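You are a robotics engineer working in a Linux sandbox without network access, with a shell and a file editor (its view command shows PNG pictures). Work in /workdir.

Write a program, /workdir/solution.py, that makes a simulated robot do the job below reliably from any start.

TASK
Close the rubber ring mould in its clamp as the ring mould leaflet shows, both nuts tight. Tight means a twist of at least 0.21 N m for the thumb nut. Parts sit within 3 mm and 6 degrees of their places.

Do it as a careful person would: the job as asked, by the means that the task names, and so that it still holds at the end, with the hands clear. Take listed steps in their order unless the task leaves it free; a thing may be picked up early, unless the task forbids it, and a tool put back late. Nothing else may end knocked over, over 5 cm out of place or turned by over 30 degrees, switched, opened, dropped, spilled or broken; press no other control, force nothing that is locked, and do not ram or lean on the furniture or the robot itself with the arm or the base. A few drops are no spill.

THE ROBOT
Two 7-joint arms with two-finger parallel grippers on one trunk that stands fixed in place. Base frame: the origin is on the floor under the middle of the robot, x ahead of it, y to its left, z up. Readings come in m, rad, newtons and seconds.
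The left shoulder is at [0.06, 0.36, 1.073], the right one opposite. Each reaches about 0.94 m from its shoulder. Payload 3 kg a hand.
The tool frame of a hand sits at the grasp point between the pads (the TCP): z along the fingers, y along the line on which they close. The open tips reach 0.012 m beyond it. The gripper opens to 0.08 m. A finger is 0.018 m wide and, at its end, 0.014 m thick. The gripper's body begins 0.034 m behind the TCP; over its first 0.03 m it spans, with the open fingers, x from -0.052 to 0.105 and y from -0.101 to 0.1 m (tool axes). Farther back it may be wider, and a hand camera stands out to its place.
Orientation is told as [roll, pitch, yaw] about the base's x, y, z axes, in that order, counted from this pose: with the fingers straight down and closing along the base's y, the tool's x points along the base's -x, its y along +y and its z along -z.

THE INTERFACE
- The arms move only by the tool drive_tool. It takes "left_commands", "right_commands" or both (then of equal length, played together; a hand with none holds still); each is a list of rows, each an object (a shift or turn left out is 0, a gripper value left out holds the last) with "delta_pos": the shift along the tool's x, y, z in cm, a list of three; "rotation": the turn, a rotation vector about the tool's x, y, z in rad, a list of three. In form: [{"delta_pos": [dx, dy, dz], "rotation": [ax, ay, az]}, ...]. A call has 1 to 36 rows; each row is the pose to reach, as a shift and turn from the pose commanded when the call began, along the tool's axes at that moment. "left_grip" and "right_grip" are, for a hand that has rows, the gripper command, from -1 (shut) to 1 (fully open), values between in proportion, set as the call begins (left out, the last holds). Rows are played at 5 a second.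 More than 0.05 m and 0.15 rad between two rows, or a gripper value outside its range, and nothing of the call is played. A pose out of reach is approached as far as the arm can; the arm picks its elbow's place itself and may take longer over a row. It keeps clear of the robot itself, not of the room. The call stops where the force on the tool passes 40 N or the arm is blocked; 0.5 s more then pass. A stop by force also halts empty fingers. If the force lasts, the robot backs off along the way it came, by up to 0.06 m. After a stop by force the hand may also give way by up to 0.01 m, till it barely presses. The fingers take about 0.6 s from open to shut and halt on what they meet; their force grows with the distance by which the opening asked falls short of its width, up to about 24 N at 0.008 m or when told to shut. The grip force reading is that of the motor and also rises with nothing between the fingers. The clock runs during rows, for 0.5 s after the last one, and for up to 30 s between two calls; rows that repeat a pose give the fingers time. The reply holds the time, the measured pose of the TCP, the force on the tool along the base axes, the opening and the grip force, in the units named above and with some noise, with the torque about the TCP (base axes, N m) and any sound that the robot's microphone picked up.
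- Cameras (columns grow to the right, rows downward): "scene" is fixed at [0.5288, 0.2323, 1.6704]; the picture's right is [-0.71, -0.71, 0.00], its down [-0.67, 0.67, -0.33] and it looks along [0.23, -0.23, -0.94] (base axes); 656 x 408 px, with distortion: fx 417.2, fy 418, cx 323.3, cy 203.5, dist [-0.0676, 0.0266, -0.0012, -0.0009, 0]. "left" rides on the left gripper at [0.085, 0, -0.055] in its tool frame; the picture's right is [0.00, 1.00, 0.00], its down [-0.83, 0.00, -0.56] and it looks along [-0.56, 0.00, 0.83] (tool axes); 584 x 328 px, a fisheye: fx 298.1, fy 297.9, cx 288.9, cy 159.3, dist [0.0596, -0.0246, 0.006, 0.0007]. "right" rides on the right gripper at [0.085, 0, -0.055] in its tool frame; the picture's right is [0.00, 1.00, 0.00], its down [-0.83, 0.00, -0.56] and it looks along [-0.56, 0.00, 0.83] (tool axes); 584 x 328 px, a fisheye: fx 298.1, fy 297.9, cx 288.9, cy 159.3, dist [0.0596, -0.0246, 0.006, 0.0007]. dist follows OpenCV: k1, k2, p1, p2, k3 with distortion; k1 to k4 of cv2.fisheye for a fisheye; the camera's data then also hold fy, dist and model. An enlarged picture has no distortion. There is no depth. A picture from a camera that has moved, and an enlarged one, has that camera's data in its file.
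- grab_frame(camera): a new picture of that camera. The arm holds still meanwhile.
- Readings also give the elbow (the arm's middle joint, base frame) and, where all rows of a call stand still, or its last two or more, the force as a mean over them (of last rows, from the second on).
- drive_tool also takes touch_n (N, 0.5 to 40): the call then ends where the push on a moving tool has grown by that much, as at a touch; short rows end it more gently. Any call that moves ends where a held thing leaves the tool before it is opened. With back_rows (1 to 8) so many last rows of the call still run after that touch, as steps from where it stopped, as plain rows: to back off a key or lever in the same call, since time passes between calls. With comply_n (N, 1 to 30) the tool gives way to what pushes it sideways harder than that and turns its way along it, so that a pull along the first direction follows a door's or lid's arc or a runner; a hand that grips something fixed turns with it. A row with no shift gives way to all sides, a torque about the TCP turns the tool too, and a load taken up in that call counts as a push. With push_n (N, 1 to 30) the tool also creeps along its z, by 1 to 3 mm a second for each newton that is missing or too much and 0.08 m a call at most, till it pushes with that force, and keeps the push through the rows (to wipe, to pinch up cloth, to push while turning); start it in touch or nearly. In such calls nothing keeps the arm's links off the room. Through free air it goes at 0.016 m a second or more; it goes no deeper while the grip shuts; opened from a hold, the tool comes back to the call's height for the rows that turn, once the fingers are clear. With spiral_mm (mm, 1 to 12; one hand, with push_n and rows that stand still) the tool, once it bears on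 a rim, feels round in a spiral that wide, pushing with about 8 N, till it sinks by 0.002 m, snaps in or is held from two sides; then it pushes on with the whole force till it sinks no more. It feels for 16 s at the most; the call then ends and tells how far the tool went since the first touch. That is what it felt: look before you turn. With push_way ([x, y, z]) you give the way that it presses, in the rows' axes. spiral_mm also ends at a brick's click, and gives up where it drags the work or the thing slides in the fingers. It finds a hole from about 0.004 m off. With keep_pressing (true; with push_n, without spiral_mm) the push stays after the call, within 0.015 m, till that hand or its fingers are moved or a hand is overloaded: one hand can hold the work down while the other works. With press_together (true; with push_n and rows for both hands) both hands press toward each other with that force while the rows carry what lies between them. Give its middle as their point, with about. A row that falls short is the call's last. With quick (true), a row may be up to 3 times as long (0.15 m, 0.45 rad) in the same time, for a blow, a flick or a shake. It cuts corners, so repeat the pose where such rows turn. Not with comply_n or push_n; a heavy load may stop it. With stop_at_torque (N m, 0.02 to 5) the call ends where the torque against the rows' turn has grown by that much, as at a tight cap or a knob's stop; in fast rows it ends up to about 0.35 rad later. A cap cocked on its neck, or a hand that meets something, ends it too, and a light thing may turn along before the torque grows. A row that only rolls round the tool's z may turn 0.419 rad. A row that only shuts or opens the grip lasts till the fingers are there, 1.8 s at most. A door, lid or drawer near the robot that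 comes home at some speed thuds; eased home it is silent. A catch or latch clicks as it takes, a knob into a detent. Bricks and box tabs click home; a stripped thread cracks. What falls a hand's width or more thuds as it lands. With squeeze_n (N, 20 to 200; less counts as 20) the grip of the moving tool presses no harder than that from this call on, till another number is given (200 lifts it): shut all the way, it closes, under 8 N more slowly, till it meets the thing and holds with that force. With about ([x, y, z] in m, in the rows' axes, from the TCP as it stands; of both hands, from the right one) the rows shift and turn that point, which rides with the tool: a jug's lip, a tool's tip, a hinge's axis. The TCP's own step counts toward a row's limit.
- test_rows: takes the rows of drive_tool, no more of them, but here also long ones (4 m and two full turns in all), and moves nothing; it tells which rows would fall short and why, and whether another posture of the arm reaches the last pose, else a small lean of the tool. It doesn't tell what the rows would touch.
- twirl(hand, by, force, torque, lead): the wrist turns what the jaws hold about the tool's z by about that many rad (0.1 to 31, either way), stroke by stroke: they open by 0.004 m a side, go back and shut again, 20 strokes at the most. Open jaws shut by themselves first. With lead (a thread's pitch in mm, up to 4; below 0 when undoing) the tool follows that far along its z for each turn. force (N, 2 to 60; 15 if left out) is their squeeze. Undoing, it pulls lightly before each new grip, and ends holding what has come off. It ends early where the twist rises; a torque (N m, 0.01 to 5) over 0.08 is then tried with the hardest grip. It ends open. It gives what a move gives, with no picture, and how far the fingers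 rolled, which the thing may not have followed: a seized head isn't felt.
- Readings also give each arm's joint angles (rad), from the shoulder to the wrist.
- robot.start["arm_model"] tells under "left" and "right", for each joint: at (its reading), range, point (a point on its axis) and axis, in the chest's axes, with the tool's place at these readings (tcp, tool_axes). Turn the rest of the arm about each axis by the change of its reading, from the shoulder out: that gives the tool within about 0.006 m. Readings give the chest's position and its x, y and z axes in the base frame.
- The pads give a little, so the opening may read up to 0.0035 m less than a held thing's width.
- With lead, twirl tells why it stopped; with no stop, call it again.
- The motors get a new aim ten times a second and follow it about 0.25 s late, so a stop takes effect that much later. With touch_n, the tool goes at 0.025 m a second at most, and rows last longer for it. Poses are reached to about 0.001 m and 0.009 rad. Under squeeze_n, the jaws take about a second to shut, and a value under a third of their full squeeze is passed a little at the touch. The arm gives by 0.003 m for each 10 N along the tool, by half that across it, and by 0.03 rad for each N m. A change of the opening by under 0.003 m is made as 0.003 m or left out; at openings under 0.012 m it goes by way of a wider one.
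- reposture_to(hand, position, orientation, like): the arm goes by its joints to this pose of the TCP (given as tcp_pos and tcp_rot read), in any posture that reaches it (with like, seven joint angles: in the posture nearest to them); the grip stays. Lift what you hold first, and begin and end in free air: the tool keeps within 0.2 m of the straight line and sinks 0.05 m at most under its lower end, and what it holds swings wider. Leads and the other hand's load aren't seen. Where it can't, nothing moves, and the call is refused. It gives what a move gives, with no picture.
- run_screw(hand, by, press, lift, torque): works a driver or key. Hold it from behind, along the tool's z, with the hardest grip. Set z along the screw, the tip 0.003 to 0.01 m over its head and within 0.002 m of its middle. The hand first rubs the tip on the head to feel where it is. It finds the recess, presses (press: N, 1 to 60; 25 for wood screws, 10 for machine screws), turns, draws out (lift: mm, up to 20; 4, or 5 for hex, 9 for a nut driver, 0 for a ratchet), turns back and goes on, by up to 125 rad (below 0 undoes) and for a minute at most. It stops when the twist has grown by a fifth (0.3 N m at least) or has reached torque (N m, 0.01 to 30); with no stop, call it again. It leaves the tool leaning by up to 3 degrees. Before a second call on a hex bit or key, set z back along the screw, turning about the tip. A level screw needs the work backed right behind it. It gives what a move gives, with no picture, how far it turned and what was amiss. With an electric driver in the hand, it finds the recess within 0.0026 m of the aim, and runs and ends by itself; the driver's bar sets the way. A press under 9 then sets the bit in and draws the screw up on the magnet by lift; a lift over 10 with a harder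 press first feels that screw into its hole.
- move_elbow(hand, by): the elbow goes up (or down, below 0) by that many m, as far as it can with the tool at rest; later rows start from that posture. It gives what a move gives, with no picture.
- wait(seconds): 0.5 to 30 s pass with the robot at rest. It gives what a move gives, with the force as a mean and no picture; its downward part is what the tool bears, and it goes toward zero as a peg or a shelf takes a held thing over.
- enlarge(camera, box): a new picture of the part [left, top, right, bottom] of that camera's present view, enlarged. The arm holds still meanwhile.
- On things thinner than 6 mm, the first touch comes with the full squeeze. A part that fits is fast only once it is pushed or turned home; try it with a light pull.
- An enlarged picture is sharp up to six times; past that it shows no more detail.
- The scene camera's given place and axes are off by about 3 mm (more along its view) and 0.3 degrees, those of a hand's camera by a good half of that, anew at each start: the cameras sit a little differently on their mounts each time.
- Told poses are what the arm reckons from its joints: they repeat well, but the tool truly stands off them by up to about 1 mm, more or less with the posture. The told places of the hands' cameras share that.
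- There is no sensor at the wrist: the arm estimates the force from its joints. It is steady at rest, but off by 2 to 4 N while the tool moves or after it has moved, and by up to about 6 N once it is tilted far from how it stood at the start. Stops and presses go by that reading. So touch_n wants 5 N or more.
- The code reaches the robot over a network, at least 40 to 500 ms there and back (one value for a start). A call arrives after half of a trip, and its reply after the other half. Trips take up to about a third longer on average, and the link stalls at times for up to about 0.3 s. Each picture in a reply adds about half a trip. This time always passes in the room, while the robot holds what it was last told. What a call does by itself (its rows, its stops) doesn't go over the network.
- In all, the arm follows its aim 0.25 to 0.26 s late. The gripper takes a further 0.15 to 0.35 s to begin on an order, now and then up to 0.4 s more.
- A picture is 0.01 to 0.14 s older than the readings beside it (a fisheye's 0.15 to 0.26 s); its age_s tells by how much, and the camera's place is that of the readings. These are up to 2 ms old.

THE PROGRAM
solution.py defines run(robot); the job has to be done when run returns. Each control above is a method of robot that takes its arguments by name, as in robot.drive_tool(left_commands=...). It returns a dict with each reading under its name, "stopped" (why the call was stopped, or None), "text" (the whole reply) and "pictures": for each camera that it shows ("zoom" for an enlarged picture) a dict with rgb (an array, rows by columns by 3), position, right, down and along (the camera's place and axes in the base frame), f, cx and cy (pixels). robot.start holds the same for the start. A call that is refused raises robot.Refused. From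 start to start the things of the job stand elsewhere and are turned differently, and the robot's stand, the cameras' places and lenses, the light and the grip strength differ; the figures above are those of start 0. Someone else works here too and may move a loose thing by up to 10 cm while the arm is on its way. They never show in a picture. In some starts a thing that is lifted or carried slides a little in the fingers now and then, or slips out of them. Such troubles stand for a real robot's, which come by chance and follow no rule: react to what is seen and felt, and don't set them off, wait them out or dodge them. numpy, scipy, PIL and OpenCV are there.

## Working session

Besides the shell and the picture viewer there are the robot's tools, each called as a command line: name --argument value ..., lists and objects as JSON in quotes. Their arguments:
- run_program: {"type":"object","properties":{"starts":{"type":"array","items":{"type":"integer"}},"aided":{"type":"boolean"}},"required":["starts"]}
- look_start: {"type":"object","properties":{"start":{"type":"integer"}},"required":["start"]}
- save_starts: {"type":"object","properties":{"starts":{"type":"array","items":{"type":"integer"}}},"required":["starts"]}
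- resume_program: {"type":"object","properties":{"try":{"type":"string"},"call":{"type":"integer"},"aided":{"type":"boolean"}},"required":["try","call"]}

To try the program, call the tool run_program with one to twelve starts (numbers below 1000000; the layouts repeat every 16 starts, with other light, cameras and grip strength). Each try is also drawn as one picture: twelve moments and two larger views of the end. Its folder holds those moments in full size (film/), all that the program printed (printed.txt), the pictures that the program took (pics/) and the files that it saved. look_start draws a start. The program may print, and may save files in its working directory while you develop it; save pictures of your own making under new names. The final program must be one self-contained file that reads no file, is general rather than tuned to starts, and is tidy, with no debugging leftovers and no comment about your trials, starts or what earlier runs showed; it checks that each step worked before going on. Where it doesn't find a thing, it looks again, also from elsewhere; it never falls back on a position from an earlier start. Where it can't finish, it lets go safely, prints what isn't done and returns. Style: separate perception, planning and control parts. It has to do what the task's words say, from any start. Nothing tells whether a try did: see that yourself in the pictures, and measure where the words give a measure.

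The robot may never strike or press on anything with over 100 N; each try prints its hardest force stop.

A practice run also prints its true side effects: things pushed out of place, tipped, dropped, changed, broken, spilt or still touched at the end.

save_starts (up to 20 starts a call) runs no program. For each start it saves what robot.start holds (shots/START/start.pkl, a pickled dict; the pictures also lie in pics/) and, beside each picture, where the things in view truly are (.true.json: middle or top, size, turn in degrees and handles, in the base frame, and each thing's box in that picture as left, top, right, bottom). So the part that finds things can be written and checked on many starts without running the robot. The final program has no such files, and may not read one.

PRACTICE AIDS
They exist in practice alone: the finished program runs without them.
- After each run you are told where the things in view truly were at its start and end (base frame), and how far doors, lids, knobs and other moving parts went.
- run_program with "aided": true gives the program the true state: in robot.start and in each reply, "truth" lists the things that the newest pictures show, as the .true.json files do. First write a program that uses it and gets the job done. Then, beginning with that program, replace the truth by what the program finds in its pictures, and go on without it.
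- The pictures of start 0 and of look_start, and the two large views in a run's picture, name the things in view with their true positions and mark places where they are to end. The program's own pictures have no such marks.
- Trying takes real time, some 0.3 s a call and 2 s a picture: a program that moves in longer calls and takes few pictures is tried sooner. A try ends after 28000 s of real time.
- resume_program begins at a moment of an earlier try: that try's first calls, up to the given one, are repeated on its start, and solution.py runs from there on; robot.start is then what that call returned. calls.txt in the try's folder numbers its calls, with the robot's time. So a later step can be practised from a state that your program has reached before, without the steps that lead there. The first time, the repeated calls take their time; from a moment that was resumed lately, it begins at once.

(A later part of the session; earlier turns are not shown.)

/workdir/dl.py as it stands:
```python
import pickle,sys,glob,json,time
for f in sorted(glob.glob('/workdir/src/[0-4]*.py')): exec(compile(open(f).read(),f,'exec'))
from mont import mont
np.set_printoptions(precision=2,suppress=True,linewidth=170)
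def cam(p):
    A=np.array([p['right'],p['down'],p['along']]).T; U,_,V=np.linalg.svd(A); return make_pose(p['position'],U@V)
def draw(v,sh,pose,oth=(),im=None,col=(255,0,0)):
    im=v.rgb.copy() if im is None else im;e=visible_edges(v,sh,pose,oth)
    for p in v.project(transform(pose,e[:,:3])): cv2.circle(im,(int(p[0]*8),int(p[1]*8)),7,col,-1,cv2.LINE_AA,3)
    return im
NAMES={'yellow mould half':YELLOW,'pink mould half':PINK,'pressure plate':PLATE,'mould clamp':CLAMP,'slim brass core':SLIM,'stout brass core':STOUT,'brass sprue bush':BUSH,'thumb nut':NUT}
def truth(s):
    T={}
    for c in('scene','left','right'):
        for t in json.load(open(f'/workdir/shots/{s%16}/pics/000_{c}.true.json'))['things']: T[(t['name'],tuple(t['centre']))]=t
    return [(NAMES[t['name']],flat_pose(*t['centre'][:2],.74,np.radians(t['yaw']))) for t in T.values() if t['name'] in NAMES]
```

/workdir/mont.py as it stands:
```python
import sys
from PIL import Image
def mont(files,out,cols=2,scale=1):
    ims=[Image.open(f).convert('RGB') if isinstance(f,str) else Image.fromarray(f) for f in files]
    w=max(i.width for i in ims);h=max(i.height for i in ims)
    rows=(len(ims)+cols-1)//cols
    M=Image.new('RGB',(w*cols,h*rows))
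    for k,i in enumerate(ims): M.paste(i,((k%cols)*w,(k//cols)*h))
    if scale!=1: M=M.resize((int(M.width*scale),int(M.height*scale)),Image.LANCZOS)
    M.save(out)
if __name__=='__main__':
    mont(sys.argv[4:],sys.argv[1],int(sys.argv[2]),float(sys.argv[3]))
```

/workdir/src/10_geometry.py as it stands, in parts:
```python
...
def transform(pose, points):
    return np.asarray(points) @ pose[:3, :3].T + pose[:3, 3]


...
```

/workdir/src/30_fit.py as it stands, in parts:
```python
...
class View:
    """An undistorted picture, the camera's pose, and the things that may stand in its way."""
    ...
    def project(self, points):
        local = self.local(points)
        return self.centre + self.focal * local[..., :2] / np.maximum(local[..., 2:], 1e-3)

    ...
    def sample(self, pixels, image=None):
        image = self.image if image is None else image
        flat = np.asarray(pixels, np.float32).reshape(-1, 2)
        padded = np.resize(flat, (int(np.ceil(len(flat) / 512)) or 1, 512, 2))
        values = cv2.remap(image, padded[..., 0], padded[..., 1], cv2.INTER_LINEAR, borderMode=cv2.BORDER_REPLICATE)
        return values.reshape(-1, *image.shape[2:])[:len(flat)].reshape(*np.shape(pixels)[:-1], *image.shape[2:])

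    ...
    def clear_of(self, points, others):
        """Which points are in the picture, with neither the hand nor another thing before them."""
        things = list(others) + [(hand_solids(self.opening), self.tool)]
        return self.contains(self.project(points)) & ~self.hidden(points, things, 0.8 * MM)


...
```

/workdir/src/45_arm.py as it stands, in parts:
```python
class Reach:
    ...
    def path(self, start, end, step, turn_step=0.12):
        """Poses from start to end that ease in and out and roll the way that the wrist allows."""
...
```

run_program --starts '[24,25,26,27,28,29,30,31]'

```text
start 24: the program ran to its end; ended at 16 s after 10 calls; force stops 0; side effects: none; picture: runs/009_start24/film.png
truly, at the start (base frame, m): mould clamp middle [0.567, 0.009, 0.776], turned -114.0 degrees; yellow mould half middle [0.711, 0.236, 0.748], turned -19.0 degrees; pink mould half middle [0.714, -0.097, 0.748], turned -52.0 degrees; pressure plate middle [0.414, 0.083, 0.744], turned 80.0 degrees; slim brass core middle [0.707, 0.05, 0.751], turned -46.0 degrees; stout brass core middle [0.462, -0.139, 0.751], turned 25.0 degrees; brass sprue bush middle [0.637, -0.117, 0.757], turned -92.0 degrees; thumb nut middle [0.417, -0.087, 0.747], turned 27.0 degrees; thumb nut middle [0.575, -0.171, 0.747], turned -150.0 degrees; orange case middle [0.62, 0.305, 0.749], turned -82.0 degrees; black case middle [0.53, 0.31, 0.749], turned -94.0 degrees; bush block middle [0.67, 0.14, 0.75], turned -90.0 degrees; white card box right back ear middle [0.651, 0.392, 0.741], turned to 0.0 degrees (shut 90.0, open 0.0); white card box right side middle [0.568, 0.392, 0.741], turned to 0.0 degrees (shut 90.0, open 0.0); white card box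 right lid wing middle [0.732, 0.402, 0.741], turned to 0.0 degrees (shut 90.0, open 0.0); white card box right front ear middle [0.483, 0.392, 0.741], turned to -0.0 degrees (shut 90.0, open 0.0)
truly, at the end (base frame, m): mould clamp middle [0.567, 0.009, 0.776], turned -114.0 degrees; yellow mould half middle [0.711, 0.236, 0.748], turned -19.0 degrees; pink mould half middle [0.714, -0.097, 0.748], turned -52.0 degrees; pressure plate middle [0.414, 0.083, 0.744], turned 80.0 degrees; slim brass core middle [0.707, 0.05, 0.751], turned -46.0 degrees; stout brass core middle [0.462, -0.139, 0.751], turned 25.0 degrees; brass sprue bush middle [0.637, -0.117, 0.757], turned -92.0 degrees; thumb nut middle [0.417, -0.087, 0.747], turned 27.0 degrees; thumb nut middle [0.575, -0.171, 0.747], turned -150.0 degrees; ring mould leaflet middle [0.887, 0.107, 0.873], turned -92.0 degrees; bush block middle [0.67, 0.14, 0.75], turned -90.0 degrees; orange case middle [0.62, 0.305, 0.749], turned -82.0 degrees; black case middle [0.53, 0.31, 0.749], turned -94.0 degrees; white card box right back ear middle [0.651, 0.392, 0.741], turned to 0.0 degrees (shut 90.0, open 0.0); white card box right lid wing middle [0.732, 0.402, 0.741], turned to 0.0 degrees (shut 90.0, open 0.0); white card box right side middle [0.568, 0.392, 0.741], turned to 0.0 degrees (shut 90.0, open 0.0)
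truly, parts that move: white card box right back ear turns from 90 (shut) to 0 (open) degrees: 0 at the start, 0 to 0 on the way, 0 at the end; white card box right side turns from 90 (shut) to 0 (open) degrees: 0 at the start, 0 to 0 on the way, 0 at the end; white card box right lid wing turns from 90 (shut) to 0 (open) degrees: 0 at the start, 0 to 0 on the way, 0 at the end; white card box right front ear turns from 90 (shut) to 0 (open) degrees: -0 at the start, -0 to -0 on the way, -0 at the end; white card box inner wall turns from 90 (shut) to 0 (open) degrees: 0 at the start, 0 to 0 on the way, 0 at the end; white card box wall top turns from 90 (shut) to 0 (open) degrees: -0 at the start, -0 to -0 on the way, -0 at the end; white card box front wall turns from 90 (shut) to 0 (open) degrees: -0 at the start, -0 to -0 on the way, -0 at the end; white card box left front ear turns from 90 (shut) to 0 (open) degrees: -0 at the start, -0 to -0 on the way, -0 at the end

start 25: the program ran to its end; ended at 17 s after 10 calls; force stops 0; side effects: none; picture: runs/009_start25/film.png
truly, at the start (base frame, m): mould clamp middle [0.725, 0.063, 0.776], turned -87.0 degrees; yellow mould half middle [0.534, 0.032, 0.748], turned -69.0 degrees; pink mould half middle [0.728, -0.109, 0.748], turned 93.0 degrees; pressure plate middle [0.625, 0.238, 0.744], turned -118.0 degrees; slim brass core middle [0.809, 0.039, 0.751], turned -24.0 degrees; stout brass core middle [0.506, 0.238, 0.751], turned -26.0 degrees; brass sprue bush middle [0.588, 0.124, 0.757], turned -15.0 degrees; thumb nut middle [0.547, -0.118, 0.747], turned 142.0 degrees; thumb nut middle [0.811, 0.121, 0.747], turned 45.0 degrees; black case middle [0.63, 0.36, 0.749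], turned -94.0 degrees; orange case middle [0.72, 0.355, 0.749], turned -82.0 degrees; bush block middle [0.77, 0.19, 0.75], turned -90.0 degrees; white card box right front ear middle [0.583, 0.442, 0.741], turned to -0.0 degrees (shut 90.0, open 0.0); white card box right side middle [0.668, 0.442, 0.741], turned to 0.0 degrees (shut 90.0, open 0.0); white card box right back ear middle [0.751, 0.442, 0.741], turned to 0.0 degrees (shut 90.0, open 0.0); white card box front wall middle [0.585, 0.55, 0.741], turned to -0.0 degrees (shut 90.0, open 0.0)
truly, at the end (base frame, m): mould clamp middle [0.725, 0.063, 0.776], turned -87.0 degrees; yellow mould half middle [0.534, 0.032, 0.748], turned -69.0 degrees; pink mould half middle [0.728, -0.109, 0.748], turned 93.0 degrees; pressure plate middle [0.625, 0.238, 0.744], turned -118.0 degrees; slim brass core middle [0.809, 0.039, 0.751], turned -24.0 degrees; stout brass core middle [0.506, 0.238, 0.751], turned -26.0 degrees; brass sprue bush middle [0.588, 0.124, 0.757], turned -15.0 degrees; thumb nut middle [0.547, -0.118, 0.747], turned 142.0 degrees; thumb nut middle [0.811, 0.121, 0.747], turned 45.0 degrees; bush block middle [0.77, 0.19, 0.75], turned -90.0 degrees; orange case middle [0.72, 0.355, 0.749], turned -82.0 degrees; black case middle [0.63, 0.36, 0.749], turned -94.0 degrees; ring mould leaflet middle [1.009, 0.062, 0.873], turned -92.0 degrees; white card box right side middle [0.668, 0.442, 0.741], turned to 0.0 degrees (shut 90.0, open 0.0); white card box right back ear middle [0.751, 0.442, 0.741], turned to 0.0 degrees (shut 90.0, open 0.0)
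truly, parts that move: white card box right front ear turns from 90 (shut) to 0 (open) degrees: -0 at the start, -0 to -0 on the way, -0 at the end; white card box right side turns from 90 (shut) to 0 (open) degrees: 0 at the start, 0 to 0 on the way, 0 at the end; white card box right back ear turns from 90 (shut) to 0 (open) degrees: 0 at the start, 0 to 0 on the way, 0 at the end; white card box front wall turns from 90 (shut) to 0 (open) degrees: -0 at the start, -0 to -0 on the way, -0 at the end; white card box inner wall turns from 90 (shut) to 0 (open) degrees: 0 at the start, 0 to 0 on the way, 0 at the end; white card box wall top turns from 90 (shut) to 0 (open) degrees: -0 at the start, -0 to -0 on the way, -0 at the end; white card box left front ear turns from 90 (shut) to 0 (open) degrees: -0 at the start, -0 to -0 on the way, -0 at the end

start 26: the program ran to its end; ended at 14 s after 10 calls; force stops 0; side effects: none; picture: runs/009_start26/film.png
truly, at the start (base frame, m): mould clamp middle [0.636, 0.107, 0.776], turned -84.0 degrees; yellow mould half middle [0.503, 0.242, 0.748], turned 140.0 degrees; pink mould half middle [0.743, 0.003, 0.748], turned -79.0 degrees; pressure plate middle [0.534, 0.029, 0.744], turned 90.0 degrees; slim brass core middle [0.478, -0.055, 0.751], turned -135.0 degrees; stout brass core middle [0.597, 0.277, 0.751], turned -164.0 degrees; brass sprue bush middle [0.803, 0.243, 0.757], turned -175.0 degrees; thumb nut middle [0.516, 0.157, 0.747], turned 70.0 degrees; thumb nut middle [0.65, -0.017, 0.747], turned -163.0 degrees; black case middle [0.58, 0.41, 0.749], turned -94.0 degrees; orange case middle [0.67, 0.405, 0.749], turned -82.0 degrees; bush block middle [0.72, 0.24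, 0.75], turned -90.0 degrees; white card box right side middle [0.618, 0.492, 0.741], turned to 0.0 degrees (shut 90.0, open 0.0); white card box right front ear middle [0.533, 0.492, 0.741], turned to -0.0 degrees (shut 90.0, open 0.0); white card box right back ear middle [0.701, 0.492, 0.741], turned to 0.0 degrees (shut 90.0, open 0.0); white card box right lid wing middle [0.782, 0.502, 0.741], turned to 0.0 degrees (shut 90.0, open 0.0)
truly, at the end (base frame, m): mould clamp middle [0.636, 0.107, 0.776], turned -84.0 degrees; yellow mould half middle [0.503, 0.242, 0.748], turned 140.0 degrees; pink mould half middle [0.743, 0.003, 0.748], turned -79.0 degrees; pressure plate middle [0.534, 0.029, 0.744], turned 90.0 degrees; slim brass core middle [0.478, -0.055, 0.751], turned -135.0 degrees; stout brass core middle [0.597, 0.277, 0.751], turned -164.0 degrees; brass sprue bush middle [0.803, 0.243, 0.757], turned -175.0 degrees; thumb nut middle [0.516, 0.157, 0.747], turned 70.0 degrees; thumb nut middle [0.65, -0.017, 0.747], turned -163.0 degrees; bush block middle [0.72, 0.24, 0.75], turned -90.0 degrees; ring mould leaflet middle [0.986, 0.123, 0.873], turned -76.0 degrees; orange case middle [0.67, 0.405, 0.749], turned -82.0 degrees; black case middle [0.58, 0.41, 0.749], turned -94.0 degrees
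truly, parts that move: white card box right side turns from 90 (shut) to 0 (open) degrees: 0 at the start, 0 to 0 on the way, 0 at the end; white card box right front ear turns from 90 (shut) to 0 (open) degrees: -0 at the start, -0 to -0 on the way, -0 at the end; white card box right back ear turns from 90 (shut) to 0 (open) degrees: 0 at the start, 0 to 0 on the way, 0 at the end; white card box right lid wing turns from 90 (shut) to 0 (open) degrees: 0 at the start, 0 to 0 on the way, 0 at the end; white card box inner wall turns from 90 (shut) to 0 (open) degrees: 0 at the start, 0 to 0 on the way, 0 at the end; white card box wall top turns from 90 (shut) to 0 (open) degrees: -0 at the start, -0 to -0 on the way, -0 at the end; white card box front wall turns from 90 (shut) to 0 (open) degrees: -0 at the start, -0 to -0 on the way, -0 at the end; white card box left front ear turns from 90 (shut) to 0 (open) degrees: -0 at the start, -0 to -0 on the way, -0 at the end

start 27: the program ran to its end; ended at 15 s after 10 calls; force stops 0; side effects: none; picture: runs/009_start27/film.png
truly, at the start (base frame, m): mould clamp middle [0.683, -0.018, 0.776], turned -99.0 degrees; yellow mould half middle [0.725, 0.226, 0.748], turned -105.0 degrees; pink mould half middle [0.76, -0.159, 0.748], turned -155.0 degrees; pressure plate middle [0.501, 0.021, 0.744], turned -76.0 degrees; slim brass core middle [0.571, 0.056, 0.751], turned -108.0 degrees; stout brass core middle [0.615, 0.206, 0.751], turned 99.0 degrees; brass sprue bush middle [0.513, -0.034, 0.757], turned -54.0 degrees; thumb nut middle [0.509, -0.197, 0.747], turned 155.0 degrees; thumb nut middle [0.586, -0.044, 0.747], turned 154.0 degrees; black case middle [0.58, 0.31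, 0.749], turned -94.0 degrees; orange case middle [0.67, 0.305, 0.749], turned -82.0 degrees; bush block middle [0.72, 0.14, 0.75], turned -90.0 degrees; white card box right front ear middle [0.533, 0.392, 0.741], turned to -0.0 degrees (shut 90.0, open 0.0); white card box right side middle [0.618, 0.392, 0.741], turned to 0.0 degrees (shut 90.0, open 0.0); white card box right back ear middle [0.701, 0.392, 0.741], turned to 0.0 degrees (shut 90.0, open 0.0); white card box front wall middle [0.535, 0.5, 0.741], turned to -0.0 degrees (shut 90.0, open 0.0)
truly, at the end (base frame, m): mould clamp middle [0.683, -0.018, 0.776], turned -99.0 degrees; yellow mould half middle [0.725, 0.226, 0.748], turned -105.0 degrees; pink mould half middle [0.76, -0.159, 0.748], turned -155.0 degrees; pressure plate middle [0.501, 0.021, 0.744], turned -76.0 degrees; slim brass core middle [0.571, 0.056, 0.751], turned -108.0 degrees; stout brass core middle [0.615, 0.206, 0.751], turned 99.0 degrees; brass sprue bush middle [0.513, -0.034, 0.757], turned -54.0 degrees; thumb nut middle [0.509, -0.197, 0.747], turned 155.0 degrees; thumb nut middle [0.586, -0.044, 0.747], turned 154.0 degrees; bush block middle [0.72, 0.14, 0.75], turned -90.0 degrees; ring mould leaflet middle [0.922, 0.041, 0.873], turned -89.0 degrees; orange case middle [0.67, 0.305, 0.749], turned -82.0 degrees; black case middle [0.58, 0.31, 0.749], turned -94.0 degrees; white card box right back ear middle [0.701, 0.392, 0.741], turned to 0.0 degrees (shut 90.0, open 0.0); white card box right side middle [0.618, 0.392, 0.741], turned to 0.0 degrees (shut 90.0, open 0.0); white card box right lid wing middle [0.782, 0.402, 0.741], turned to 0.0 degrees (shut 90.0, open 0.0)
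truly, parts that move: white card box right front ear turns from 90 (shut) to 0 (open) degrees: -0 at the start, -0 to -0 on the way, -0 at the end; white card box right side turns from 90 (shut) to 0 (open) degrees: 0 at the start, 0 to 0 on the way, 0 at the end; white card box right back ear turns from 90 (shut) to 0 (open) degrees: 0 at the start, 0 to 0 on the way, 0 at the end; white card box front wall turns from 90 (shut) to 0 (open) degrees: -0 at the start, -0 to -0 on the way, -0 at the end; white card box inner wall turns from 90 (shut) to 0 (open) degrees: 0 at the start, 0 to 0 on the way, 0 at the end; white card box wall top turns from 90 (shut) to 0 (open) degrees: -0 at the start, -0 to -0 on the way, -0 at the end; white card box left front ear turns from 90 (shut) to 0 (open) degrees: -0 at the start, -0 to -0 on the way, -0 at the end; white card box left side turns from 90 (shut) to 0 (open) degrees: 0 at the start, 0 to 0 on the way, 0 at the end

start 28: the program ran to its end; ended at 17 s after 10 calls; force stops 0; side effects: none; picture: runs/009_start28/film.png
truly, at the start (base frame, m): mould clamp middle [0.694, -0.078, 0.776], turned -88.0 degrees; yellow mould half middle [0.547, 0.078, 0.748], turned -173.0 degrees; pink mould half middle [0.542, -0.234, 0.748], turned 172.0 degrees; pressure plate middle [0.818, -0.199, 0.744], turned -97.0 degrees; slim brass core middle [0.617, -0.1, 0.751], turned -31.0 degrees; stout brass core middle [0.575, -0.173, 0.751], turned -58.0 degrees; brass sprue bush middle [0.573, -0.067, 0.757], turned -160.0 degrees; thumb nut middle [0.51, -0.04, 0.747], turned 25.0 degrees; thumb nut middle [0.617, -0.262, 0.747], turned 4.0 degrees; black case middle [0.63, 0.21, 0.749],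 turned -94.0 degrees; white card box right front ear middle [0.583, 0.292, 0.741], turned to -0.0 degrees (shut 90.0, open 0.0); orange case middle [0.72, 0.205, 0.749], turned -82.0 degrees; bush block middle [0.77, 0.04, 0.75], turned -90.0 degrees; white card box right side middle [0.668, 0.292, 0.741], turned to 0.0 degrees (shut 90.0, open 0.0); white card box inner wall middle [0.536, 0.4, 0.741], turned to 0.0 degrees (shut 90.0, open 0.0); white card box wall top middle [0.56, 0.4, 0.741], turned to -0.0 degrees (shut 90.0, open 0.0)
truly, at the end (base frame, m): mould clamp middle [0.694, -0.078, 0.776], turned -88.0 degrees; yellow mould half middle [0.547, 0.078, 0.748], turned -173.0 degrees; pink mould half middle [0.542, -0.234, 0.748], turned 172.0 degrees; pressure plate middle [0.818, -0.199, 0.744], turned -97.0 degrees; slim brass core middle [0.617, -0.1, 0.751], turned -31.0 degrees; stout brass core middle [0.575, -0.173, 0.751], turned -58.0 degrees; brass sprue bush middle [0.573, -0.067, 0.757], turned -160.0 degrees; thumb nut middle [0.51, -0.04, 0.747], turned 25.0 degrees; thumb nut middle [0.617, -0.262, 0.747], turned 4.0 degrees; orange case middle [0.72, 0.205, 0.749], turned -82.0 degrees; black case middle [0.63, 0.21, 0.749], turned -94.0 degrees; bush block middle [0.77, 0.04, 0.75], turned -90.0 degrees; white card box right side middle [0.668, 0.292, 0.741], turned to 0.0 degrees (shut 90.0, open 0.0); white card box right back ear middle [0.751, 0.292, 0.741], turned to 0.0 degrees (shut 90.0, open 0.0); white card box right front ear middle [0.583, 0.292, 0.741], turned to -0.0 degrees (shut 90.0, open 0.0); white card box right lid wing middle [0.832, 0.302, 0.741], turned to 0.0 degrees (shut 90.0, open 0.0)
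truly, parts that move: white card box right front ear turns from 90 (shut) to 0 (open) degrees: -0 at the start, -0 to -0 on the way, -0 at the end; white card box right side turns from 90 (shut) to 0 (open) degrees: 0 at the start, 0 to 0 on the way, 0 at the end; white card box inner wall turns from 90 (shut) to 0 (open) degrees: 0 at the start, 0 to 0 on the way, 0 at the end; white card box wall top turns from 90 (shut) to 0 (open) degrees: -0 at the start, -0 to -0 on the way, -0 at the end; white card box left front ear turns from 90 (shut) to 0 (open) degrees: -0 at the start, -0 to -0 on the way, -0 at the end; white card box front wall turns from 90 (shut) to 0 (open) degrees: -0 at the start, -0 to -0 on the way, -0 at the end; white card box left side turns from 90 (shut) to 0 (open) degrees: 0 at the start, 0 to 0 on the way, 0 at the end; white card box right back ear turns from 90 (shut) to 0 (open) degrees: 0 at the start, 0 to 0 on the way, 0 at the end

start 29: the program ran to its end; ended at 15 s after 10 calls; force stops 0; side effects: none; picture: runs/009_start29/film.png
truly, at the start (base frame, m): mould clamp middle [0.695, 0.005, 0.776], turned -99.0 degrees; yellow mould half middle [0.746, 0.225, 0.748], turned -159.0 degrees; pink mould half middle [0.792, -0.131, 0.748], turned -94.0 degrees; pressure plate middle [0.516, 0.187, 0.744], turned 107.0 degrees; slim brass core middle [0.615, 0.149, 0.751], turned -56.0 degrees; stout brass core middle [0.527, -0.107, 0.751], turned -22.0 degrees; brass sprue bush middle [0.711, 0.153, 0.757], turned 134.0 degrees; thumb nut middle [0.817, -0.029, 0.747], turned 23.0 degrees; thumb nut middle [0.573, -0.001, 0.747], turned -131.0 degrees; black case middle [0.63, 0.31, 0.749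], turned -94.0 degrees; orange case middle [0.72, 0.305, 0.749], turned -82.0 degrees; white card box right front ear middle [0.583, 0.392, 0.741], turned to -0.0 degrees (shut 90.0, open 0.0); white card box right side middle [0.668, 0.392, 0.741], turned to 0.0 degrees (shut 90.0, open 0.0); white card box right back ear middle [0.751, 0.392, 0.741], turned to 0.0 degrees (shut 90.0, open 0.0); white card box front wall middle [0.585, 0.5, 0.741], turned to -0.0 degrees (shut 90.0, open 0.0); white card box wall top middle [0.56, 0.5, 0.741], turned to -0.0 degrees (shut 90.0, open 0.0)
truly, at the end (base frame, m): mould clamp middle [0.695, 0.005, 0.776], turned -99.0 degrees; yellow mould half middle [0.746, 0.225, 0.748], turned -159.0 degrees; pink mould half middle [0.792, -0.131, 0.748], turned -94.0 degrees; pressure plate middle [0.516, 0.187, 0.744], turned 107.0 degrees; slim brass core middle [0.615, 0.149, 0.751], turned -56.0 degrees; stout brass core middle [0.527, -0.107, 0.751], turned -22.0 degrees; brass sprue bush middle [0.711, 0.153, 0.757], turned 134.0 degrees; thumb nut middle [0.817, -0.029, 0.747], turned 23.0 degrees; thumb nut middle [0.573, -0.001, 0.747], turned -131.0 degrees; bush block middle [0.77, 0.14, 0.75], turned -90.0 degrees; orange case middle [0.72, 0.305, 0.749], turned -82.0 degrees; black case middle [0.63, 0.31, 0.749], turned -94.0 degrees; white card box right side middle [0.668, 0.392, 0.741], turned to 0.0 degrees (shut 90.0, open 0.0); white card box right back ear middle [0.751, 0.392, 0.741], turned to 0.0 degrees (shut 90.0, open 0.0); ring mould leaflet middle [1.016, 0.053, 0.873], turned -88.0 degrees; white card box right front ear middle [0.583, 0.392, 0.741], turned to -0.0 degrees (shut 90.0, open 0.0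)
truly, parts that move: white card box right front ear turns from 90 (shut) to 0 (open) degrees: -0 at the start, -0 to -0 on the way, -0 at the end; white card box right side turns from 90 (shut) to 0 (open) degrees: 0 at the start, 0 to 0 on the way, 0 at the end; white card box right back ear turns from 90 (shut) to 0 (open) degrees: 0 at the start, 0 to 0 on the way, 0 at the end; white card box front wall turns from 90 (shut) to 0 (open) degrees: -0 at the start, -0 to -0 on the way, -0 at the end; white card box wall top turns from 90 (shut) to 0 (open) degrees: -0 at the start, -0 to -0 on the way, -0 at the end; white card box inner wall turns from 90 (shut) to 0 (open) degrees: 0 at the start, 0 to 0 on the way, 0 at the end; white card box left front ear turns from 90 (shut) to 0 (open) degrees: -0 at the start, -0 to -0 on the way, -0 at the end

start 30: the program ran to its end; ended at 18 s after 10 calls; force stops 0; side effects: none; picture: runs/009_start30/film.png
truly, at the start (base frame, m): mould clamp middle [0.63, -0.084, 0.776], turned -90.0 degrees; yellow mould half middle [0.559, 0.101, 0.748], turned 46.0 degrees; pink mould half middle [0.694, -0.223, 0.748], turned -54.0 degrees; pressure plate middle [0.472, -0.291, 0.744], turned 8.0 degrees; slim brass core middle [0.71, -0.025, 0.751], turned -26.0 degrees; stout brass core middle [0.766, -0.081, 0.751], turned -162.0 degrees; brass sprue bush middle [0.434, 0.136, 0.757], turned -38.0 degrees; thumb nut middle [0.513, -0.054, 0.747], turned -27.0 degrees; thumb nut middle [0.514, -0.142, 0.747], turned 94.0 degrees; orange case middle [0.62, 0.205, 0.749], turned -82.0 degrees; black case middle [0.53, 0.21, 0.749], turned -94.0 degrees; white card box right back ear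 middle [0.651, 0.292, 0.741], turned to 0.0 degrees (shut 90.0, open 0.0); white card box right side middle [0.568, 0.292, 0.741], turned to 0.0 degrees (shut 90.0, open 0.0); white card box right lid wing middle [0.732, 0.302, 0.741], turned to 0.0 degrees (shut 90.0, open 0.0); white card box right front ear middle [0.483, 0.292, 0.741], turned to -0.0 degrees (shut 90.0, open 0.0); bush block middle [0.67, 0.04, 0.75], turned -90.0 degrees
truly, at the end (base frame, m): mould clamp middle [0.63, -0.084, 0.776], turned -90.0 degrees; yellow mould half middle [0.559, 0.101, 0.748], turned 46.0 degrees; pink mould half middle [0.694, -0.223, 0.748], turned -54.0 degrees; pressure plate middle [0.472, -0.291, 0.744], turned 8.0 degrees; slim brass core middle [0.71, -0.025, 0.751], turned -26.0 degrees; stout brass core middle [0.766, -0.081, 0.751], turned -162.0 degrees; brass sprue bush middle [0.434, 0.136, 0.757], turned -38.0 degrees; thumb nut middle [0.513, -0.054, 0.747], turned -27.0 degrees; thumb nut middle [0.514, -0.142, 0.747], turned 94.0 degrees; orange case middle [0.62, 0.205, 0.749], turned -82.0 degrees; bush block middle [0.67, 0.04, 0.75], turned -90.0 degrees; white card box right back ear middle [0.651, 0.292, 0.741], turned to 0.0 degrees (shut 90.0, open 0.0); white card box right lid wing middle [0.732, 0.302, 0.741], turned to 0.0 degrees (shut 90.0, open 0.0); black case middle [0.53, 0.21, 0.749], turned -94.0 degrees; white card box right side middle [0.568, 0.292, 0.741], turned to 0.0 degrees (shut 90.0, open 0.0); ring mould leaflet middle [0.92, -0.081, 0.873], turned -93.0 degrees
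truly, parts that move: white card box right back ear turns from 90 (shut) to 0 (open) degrees: 0 at the start, 0 to 0 on the way, 0 at the end; white card box right side turns from 90 (shut) to 0 (open) degrees: 0 at the start, 0 to 0 on the way, 0 at the end; white card box right lid wing turns from 90 (shut) to 0 (open) degrees: 0 at the start, 0 to 0 on the way, 0 at the end; white card box right front ear turns from 90 (shut) to 0 (open) degrees: -0 at the start, -0 to -0 on the way, -0 at the end; white card box left front ear turns from 90 (shut) to 0 (open) degrees: -0 at the start, -0 to -0 on the way, -0 at the end; white card box inner wall turns from 90 (shut) to 0 (open) degrees: 0 at the start, 0 to 0 on the way, 0 at the end; white card box wall top turns from 90 (shut) to 0 (open) degrees: -0 at the start, -0 to -0 on the way, -0 at the end; white card box front wall turns from 90 (shut) to 0 (open) degrees: -0 at the start, -0 to -0 on the way, -0 at the end

start 31: the program ran to its end; ended at 17 s after 10 calls; force stops 0; side effects: none; picture: runs/009_start31/film.png
truly, at the start (base frame, m): mould clamp middle [0.801, -0.061, 0.776], turned 52.0 degrees; yellow mould half middle [0.626, 0.18, 0.748], turned 99.0 degrees; pink mould half middle [0.695, -0.216, 0.748], turned -60.0 degrees; pressure plate middle [0.666, -0.065, 0.744], turned -96.0 degrees; slim brass core middle [0.793, 0.178, 0.751], turned 157.0 degrees; stout brass core middle [0.577, 0.042, 0.751], turned 163.0 degrees; brass sprue bush middle [0.875, 0.102, 0.757], turned 117.0 degrees; thumb nut middle [0.589, -0.033, 0.747], turned 140.0 degrees; thumb nut middle [0.654, 0.086, 0.747], turned 113.0 degrees; white card box right front ear middle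 [0.633, 0.342, 0.741], turned to -0.0 degrees (shut 90.0, open 0.0); black case middle [0.68, 0.26, 0.749], turned -94.0 degrees; white card box inner wall middle [0.586, 0.45, 0.741], turned to 0.0 degrees (shut 90.0, open 0.0); white card box wall top middle [0.61, 0.45, 0.741], turned to -0.0 degrees (shut 90.0, open 0.0); white card box front wall middle [0.635, 0.45, 0.741], turned to -0.0 degrees (shut 90.0, open 0.0); white card box right side middle [0.718, 0.342, 0.741], turned to 0.0 degrees (shut 90.0, open 0.0); orange case middle [0.77, 0.255, 0.749], turned -82.0 degrees
truly, at the end (base frame, m): mould clamp middle [0.801, -0.061, 0.776], turned 52.0 degrees; yellow mould half middle [0.626, 0.18, 0.748], turned 99.0 degrees; pink mould half middle [0.695, -0.216, 0.748], turned -60.0 degrees; pressure plate middle [0.666, -0.065, 0.744], turned -96.0 degrees; slim brass core middle [0.793, 0.178, 0.751], turned 157.0 degrees; stout brass core middle [0.577, 0.042, 0.751], turned 163.0 degrees; brass sprue bush middle [0.875, 0.102, 0.757], turned 117.0 degrees; thumb nut middle [0.589, -0.033, 0.747], turned 140.0 degrees; thumb nut middle [0.654, 0.086, 0.747], turned 113.0 degrees; black case middle [0.68, 0.26, 0.749], turned -94.0 degrees; orange case middle [0.77, 0.255, 0.749], turned -82.0 degrees; bush block middle [0.82, 0.09, 0.75], turned -90.0 degrees; white card box right side middle [0.718, 0.342, 0.741], turned to 0.0 degrees (shut 90.0, open 0.0); white card box right front ear middle [0.633, 0.342, 0.741], turned to -0.0 degrees (shut 90.0, open 0.0); white card box right back ear middle [0.801, 0.342, 0.741], turned to 0.0 degrees (shut 90.0, open 0.0); white card box right lid wing middle [0.882, 0.352, 0.741], turned to 0.0 degrees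 (shut 90.0, open 0.0)
truly, parts that move: white card box right front ear turns from 90 (shut) to 0 (open) degrees: -0 at the start, -0 to -0 on the way, -0 at the end; white card box inner wall turns from 90 (shut) to 0 (open) degrees: 0 at the start, 0 to 0 on the way, 0 at the end; white card box wall top turns from 90 (shut) to 0 (open) degrees: -0 at the start, -0 to -0 on the way, -0 at the end; white card box front wall turns from 90 (shut) to 0 (open) degrees: -0 at the start, -0 to -0 on the way, -0 at the end; white card box right side turns from 90 (shut) to 0 (open) degrees: 0 at the start, 0 to 0 on the way, 0 at the end; white card box left front ear turns from 90 (shut) to 0 (open) degrees: -0 at the start, -0 to -0 on the way, -0 at the end; white card box right back ear turns from 90 (shut) to 0 (open) degrees: 0 at the start, 0 to 0 on the way, 0 at the end; white card box right lid wing turns from 90 (shut) to 0 (open) degrees: 0 at the start, 0 to 0 on the way, 0 at the end
```

```bash
cd /workdir && cat >> dl.py <<'E'

def survey_log(s):
    return pickle.load(open(glob.glob(f'/workdir/runs/00[89]_start{16+s}/log.pkl')[0],'rb'))[0]
def views_of(log): return [View(e['pic'],cam(e['pic']),e['tool'],e['width']) for e in log]
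E
cat > /tmp/a.py <<'E'
import sys; sys.path.insert(0,'/workdir')
from dl import *
from collections import defaultdict
D=defaultdict(list)
for s in range(16):
    T=truth(s)
    for v in views_of(survey_log(s)):
        hsv=cv2.cvtColor(v.image/255,cv2.COLOR_RGB2HSV)
        for sh,p in T:
            pts=transform(p,sh.face); ok=v.clear_of(pts,[(a.solids,b) for a,b in T if b is not p])
            if ok.sum()>3: D[sh.name].append(np.median(v.sample(v.project(pts[ok]),hsv),0))
        b=hsv[(hsv[...,0]>190)&(hsv[...,0]<250)&(hsv[...,1]>.2)]
        if len(b)>5000: D['table'].append(np.median(b,0)); D['tab1'].append(np.percentile(b,2,axis=0)); D['tab99'].append(np.percentile(b,98,axis=0))
for k,x in D.items():
    x=np.array(x); print(k,len(x),*[np.percentile(x[:,i],[0,5,50,95,100]) for i in range(3)])
E
python /tmp/a.py
```

```text
clamp 60 [ 27.85  36.18  72.92 201.58 233.69] [0.   0.01 0.05 0.12 0.14] [0.43 0.46 0.62 0.98 1.  ]
pressure plate 41 [ 27.5   34.74 116.79 214.91 223.35] [0.   0.   0.03 0.08 0.1 ] [0.54 0.57 0.75 1.   1.  ]
thumb nut 77 [ 32.08  42.93 177.91 221.49 312.59] [0.01 0.02 0.04 0.08 0.15] [0.18 0.21 0.27 0.34 0.39]
table 64 [206.89 207.95 210.64 212.03 212.36] [0.36 0.37 0.43 0.46 0.47] [0.35 0.39 0.47 0.58 0.64]
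tab1 64 [203.33 205.37 208.79 210.63 210.84] [0.26 0.29 0.32 0.36 0.4 ] [0.2  0.24 0.3  0.37 0.4 ]
tab99 64 [208.89 209.56 212.38 214.13 214.61] [0.42 0.42 0.48 0.51 0.52] [0.41 0.45 0.55 0.66 0.72]
yellow mould half 36 [42.85 44.06 47.32 49.01 49.31] [0.54 0.58 0.62 0.66 0.66] [0.62 0.67 0.82 0.96 0.99]
sprue bush 37 [ 35.77  37.56  42.4  114.14 143.56] [0.24 0.41 0.51 0.65 0.7 ] [0.33 0.34 0.45 0.7  0.85]
pink mould half 44 [337.45 345.07 350.63 357.23 357.67] [0.27 0.29 0.34 0.38 0.39] [0.69 0.71 0.86 0.99 1.  ]
slim core 40 [ 39.41  39.87  42.63  55.86 125.03] [0.44 0.47 0.72 0.78 0.78] [0.39 0.44 0.62 0.97 0.99]
stout core 34 [39.51 39.89 42.2  55.63 60.75] [0.39 0.5  0.76 0.79 0.79] [0.43 0.45 0.6  0.97 1.  ]
```

```bash
cd /workdir && cat > /tmp/a.py <<'E'
import sys; sys.path.insert(0,'/workdir')
from dl import *
L=[]
for s,k in ((0,1),(3,2),(11,2),(7,3),(12,1),(15,3)):
    v=views_of(survey_log(s))[k]
    hsv=cv2.cvtColor(v.image/255,cv2.COLOR_RGB2HSV);h,sa,va=np.moveaxis(hsv,-1,0)
    blue=(h>190)&(h<240)&(sa>.22); tv=np.median(va[blue])
    lab=np.zeros_like(v.rgb)
    lab[blue]=(0,0,200)
    lab[((h>315)|(h<10))&(sa>.17)&(sa<.6)]=(255,100,200)
    lab[(h>33)&(h<75)&(sa>.3)]=(255,255,0)
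    lab[(sa<.2)&(va>.75*tv)]=(255,255,255)
    lab[(sa<.2)&(va<.75*tv)]=(90,90,90)
    L+=[v.rgb,lab]
mont(L,'v/sv.png',4,0.8)
E
python /tmp/a.py | head -8
```

```text
(no output)
```

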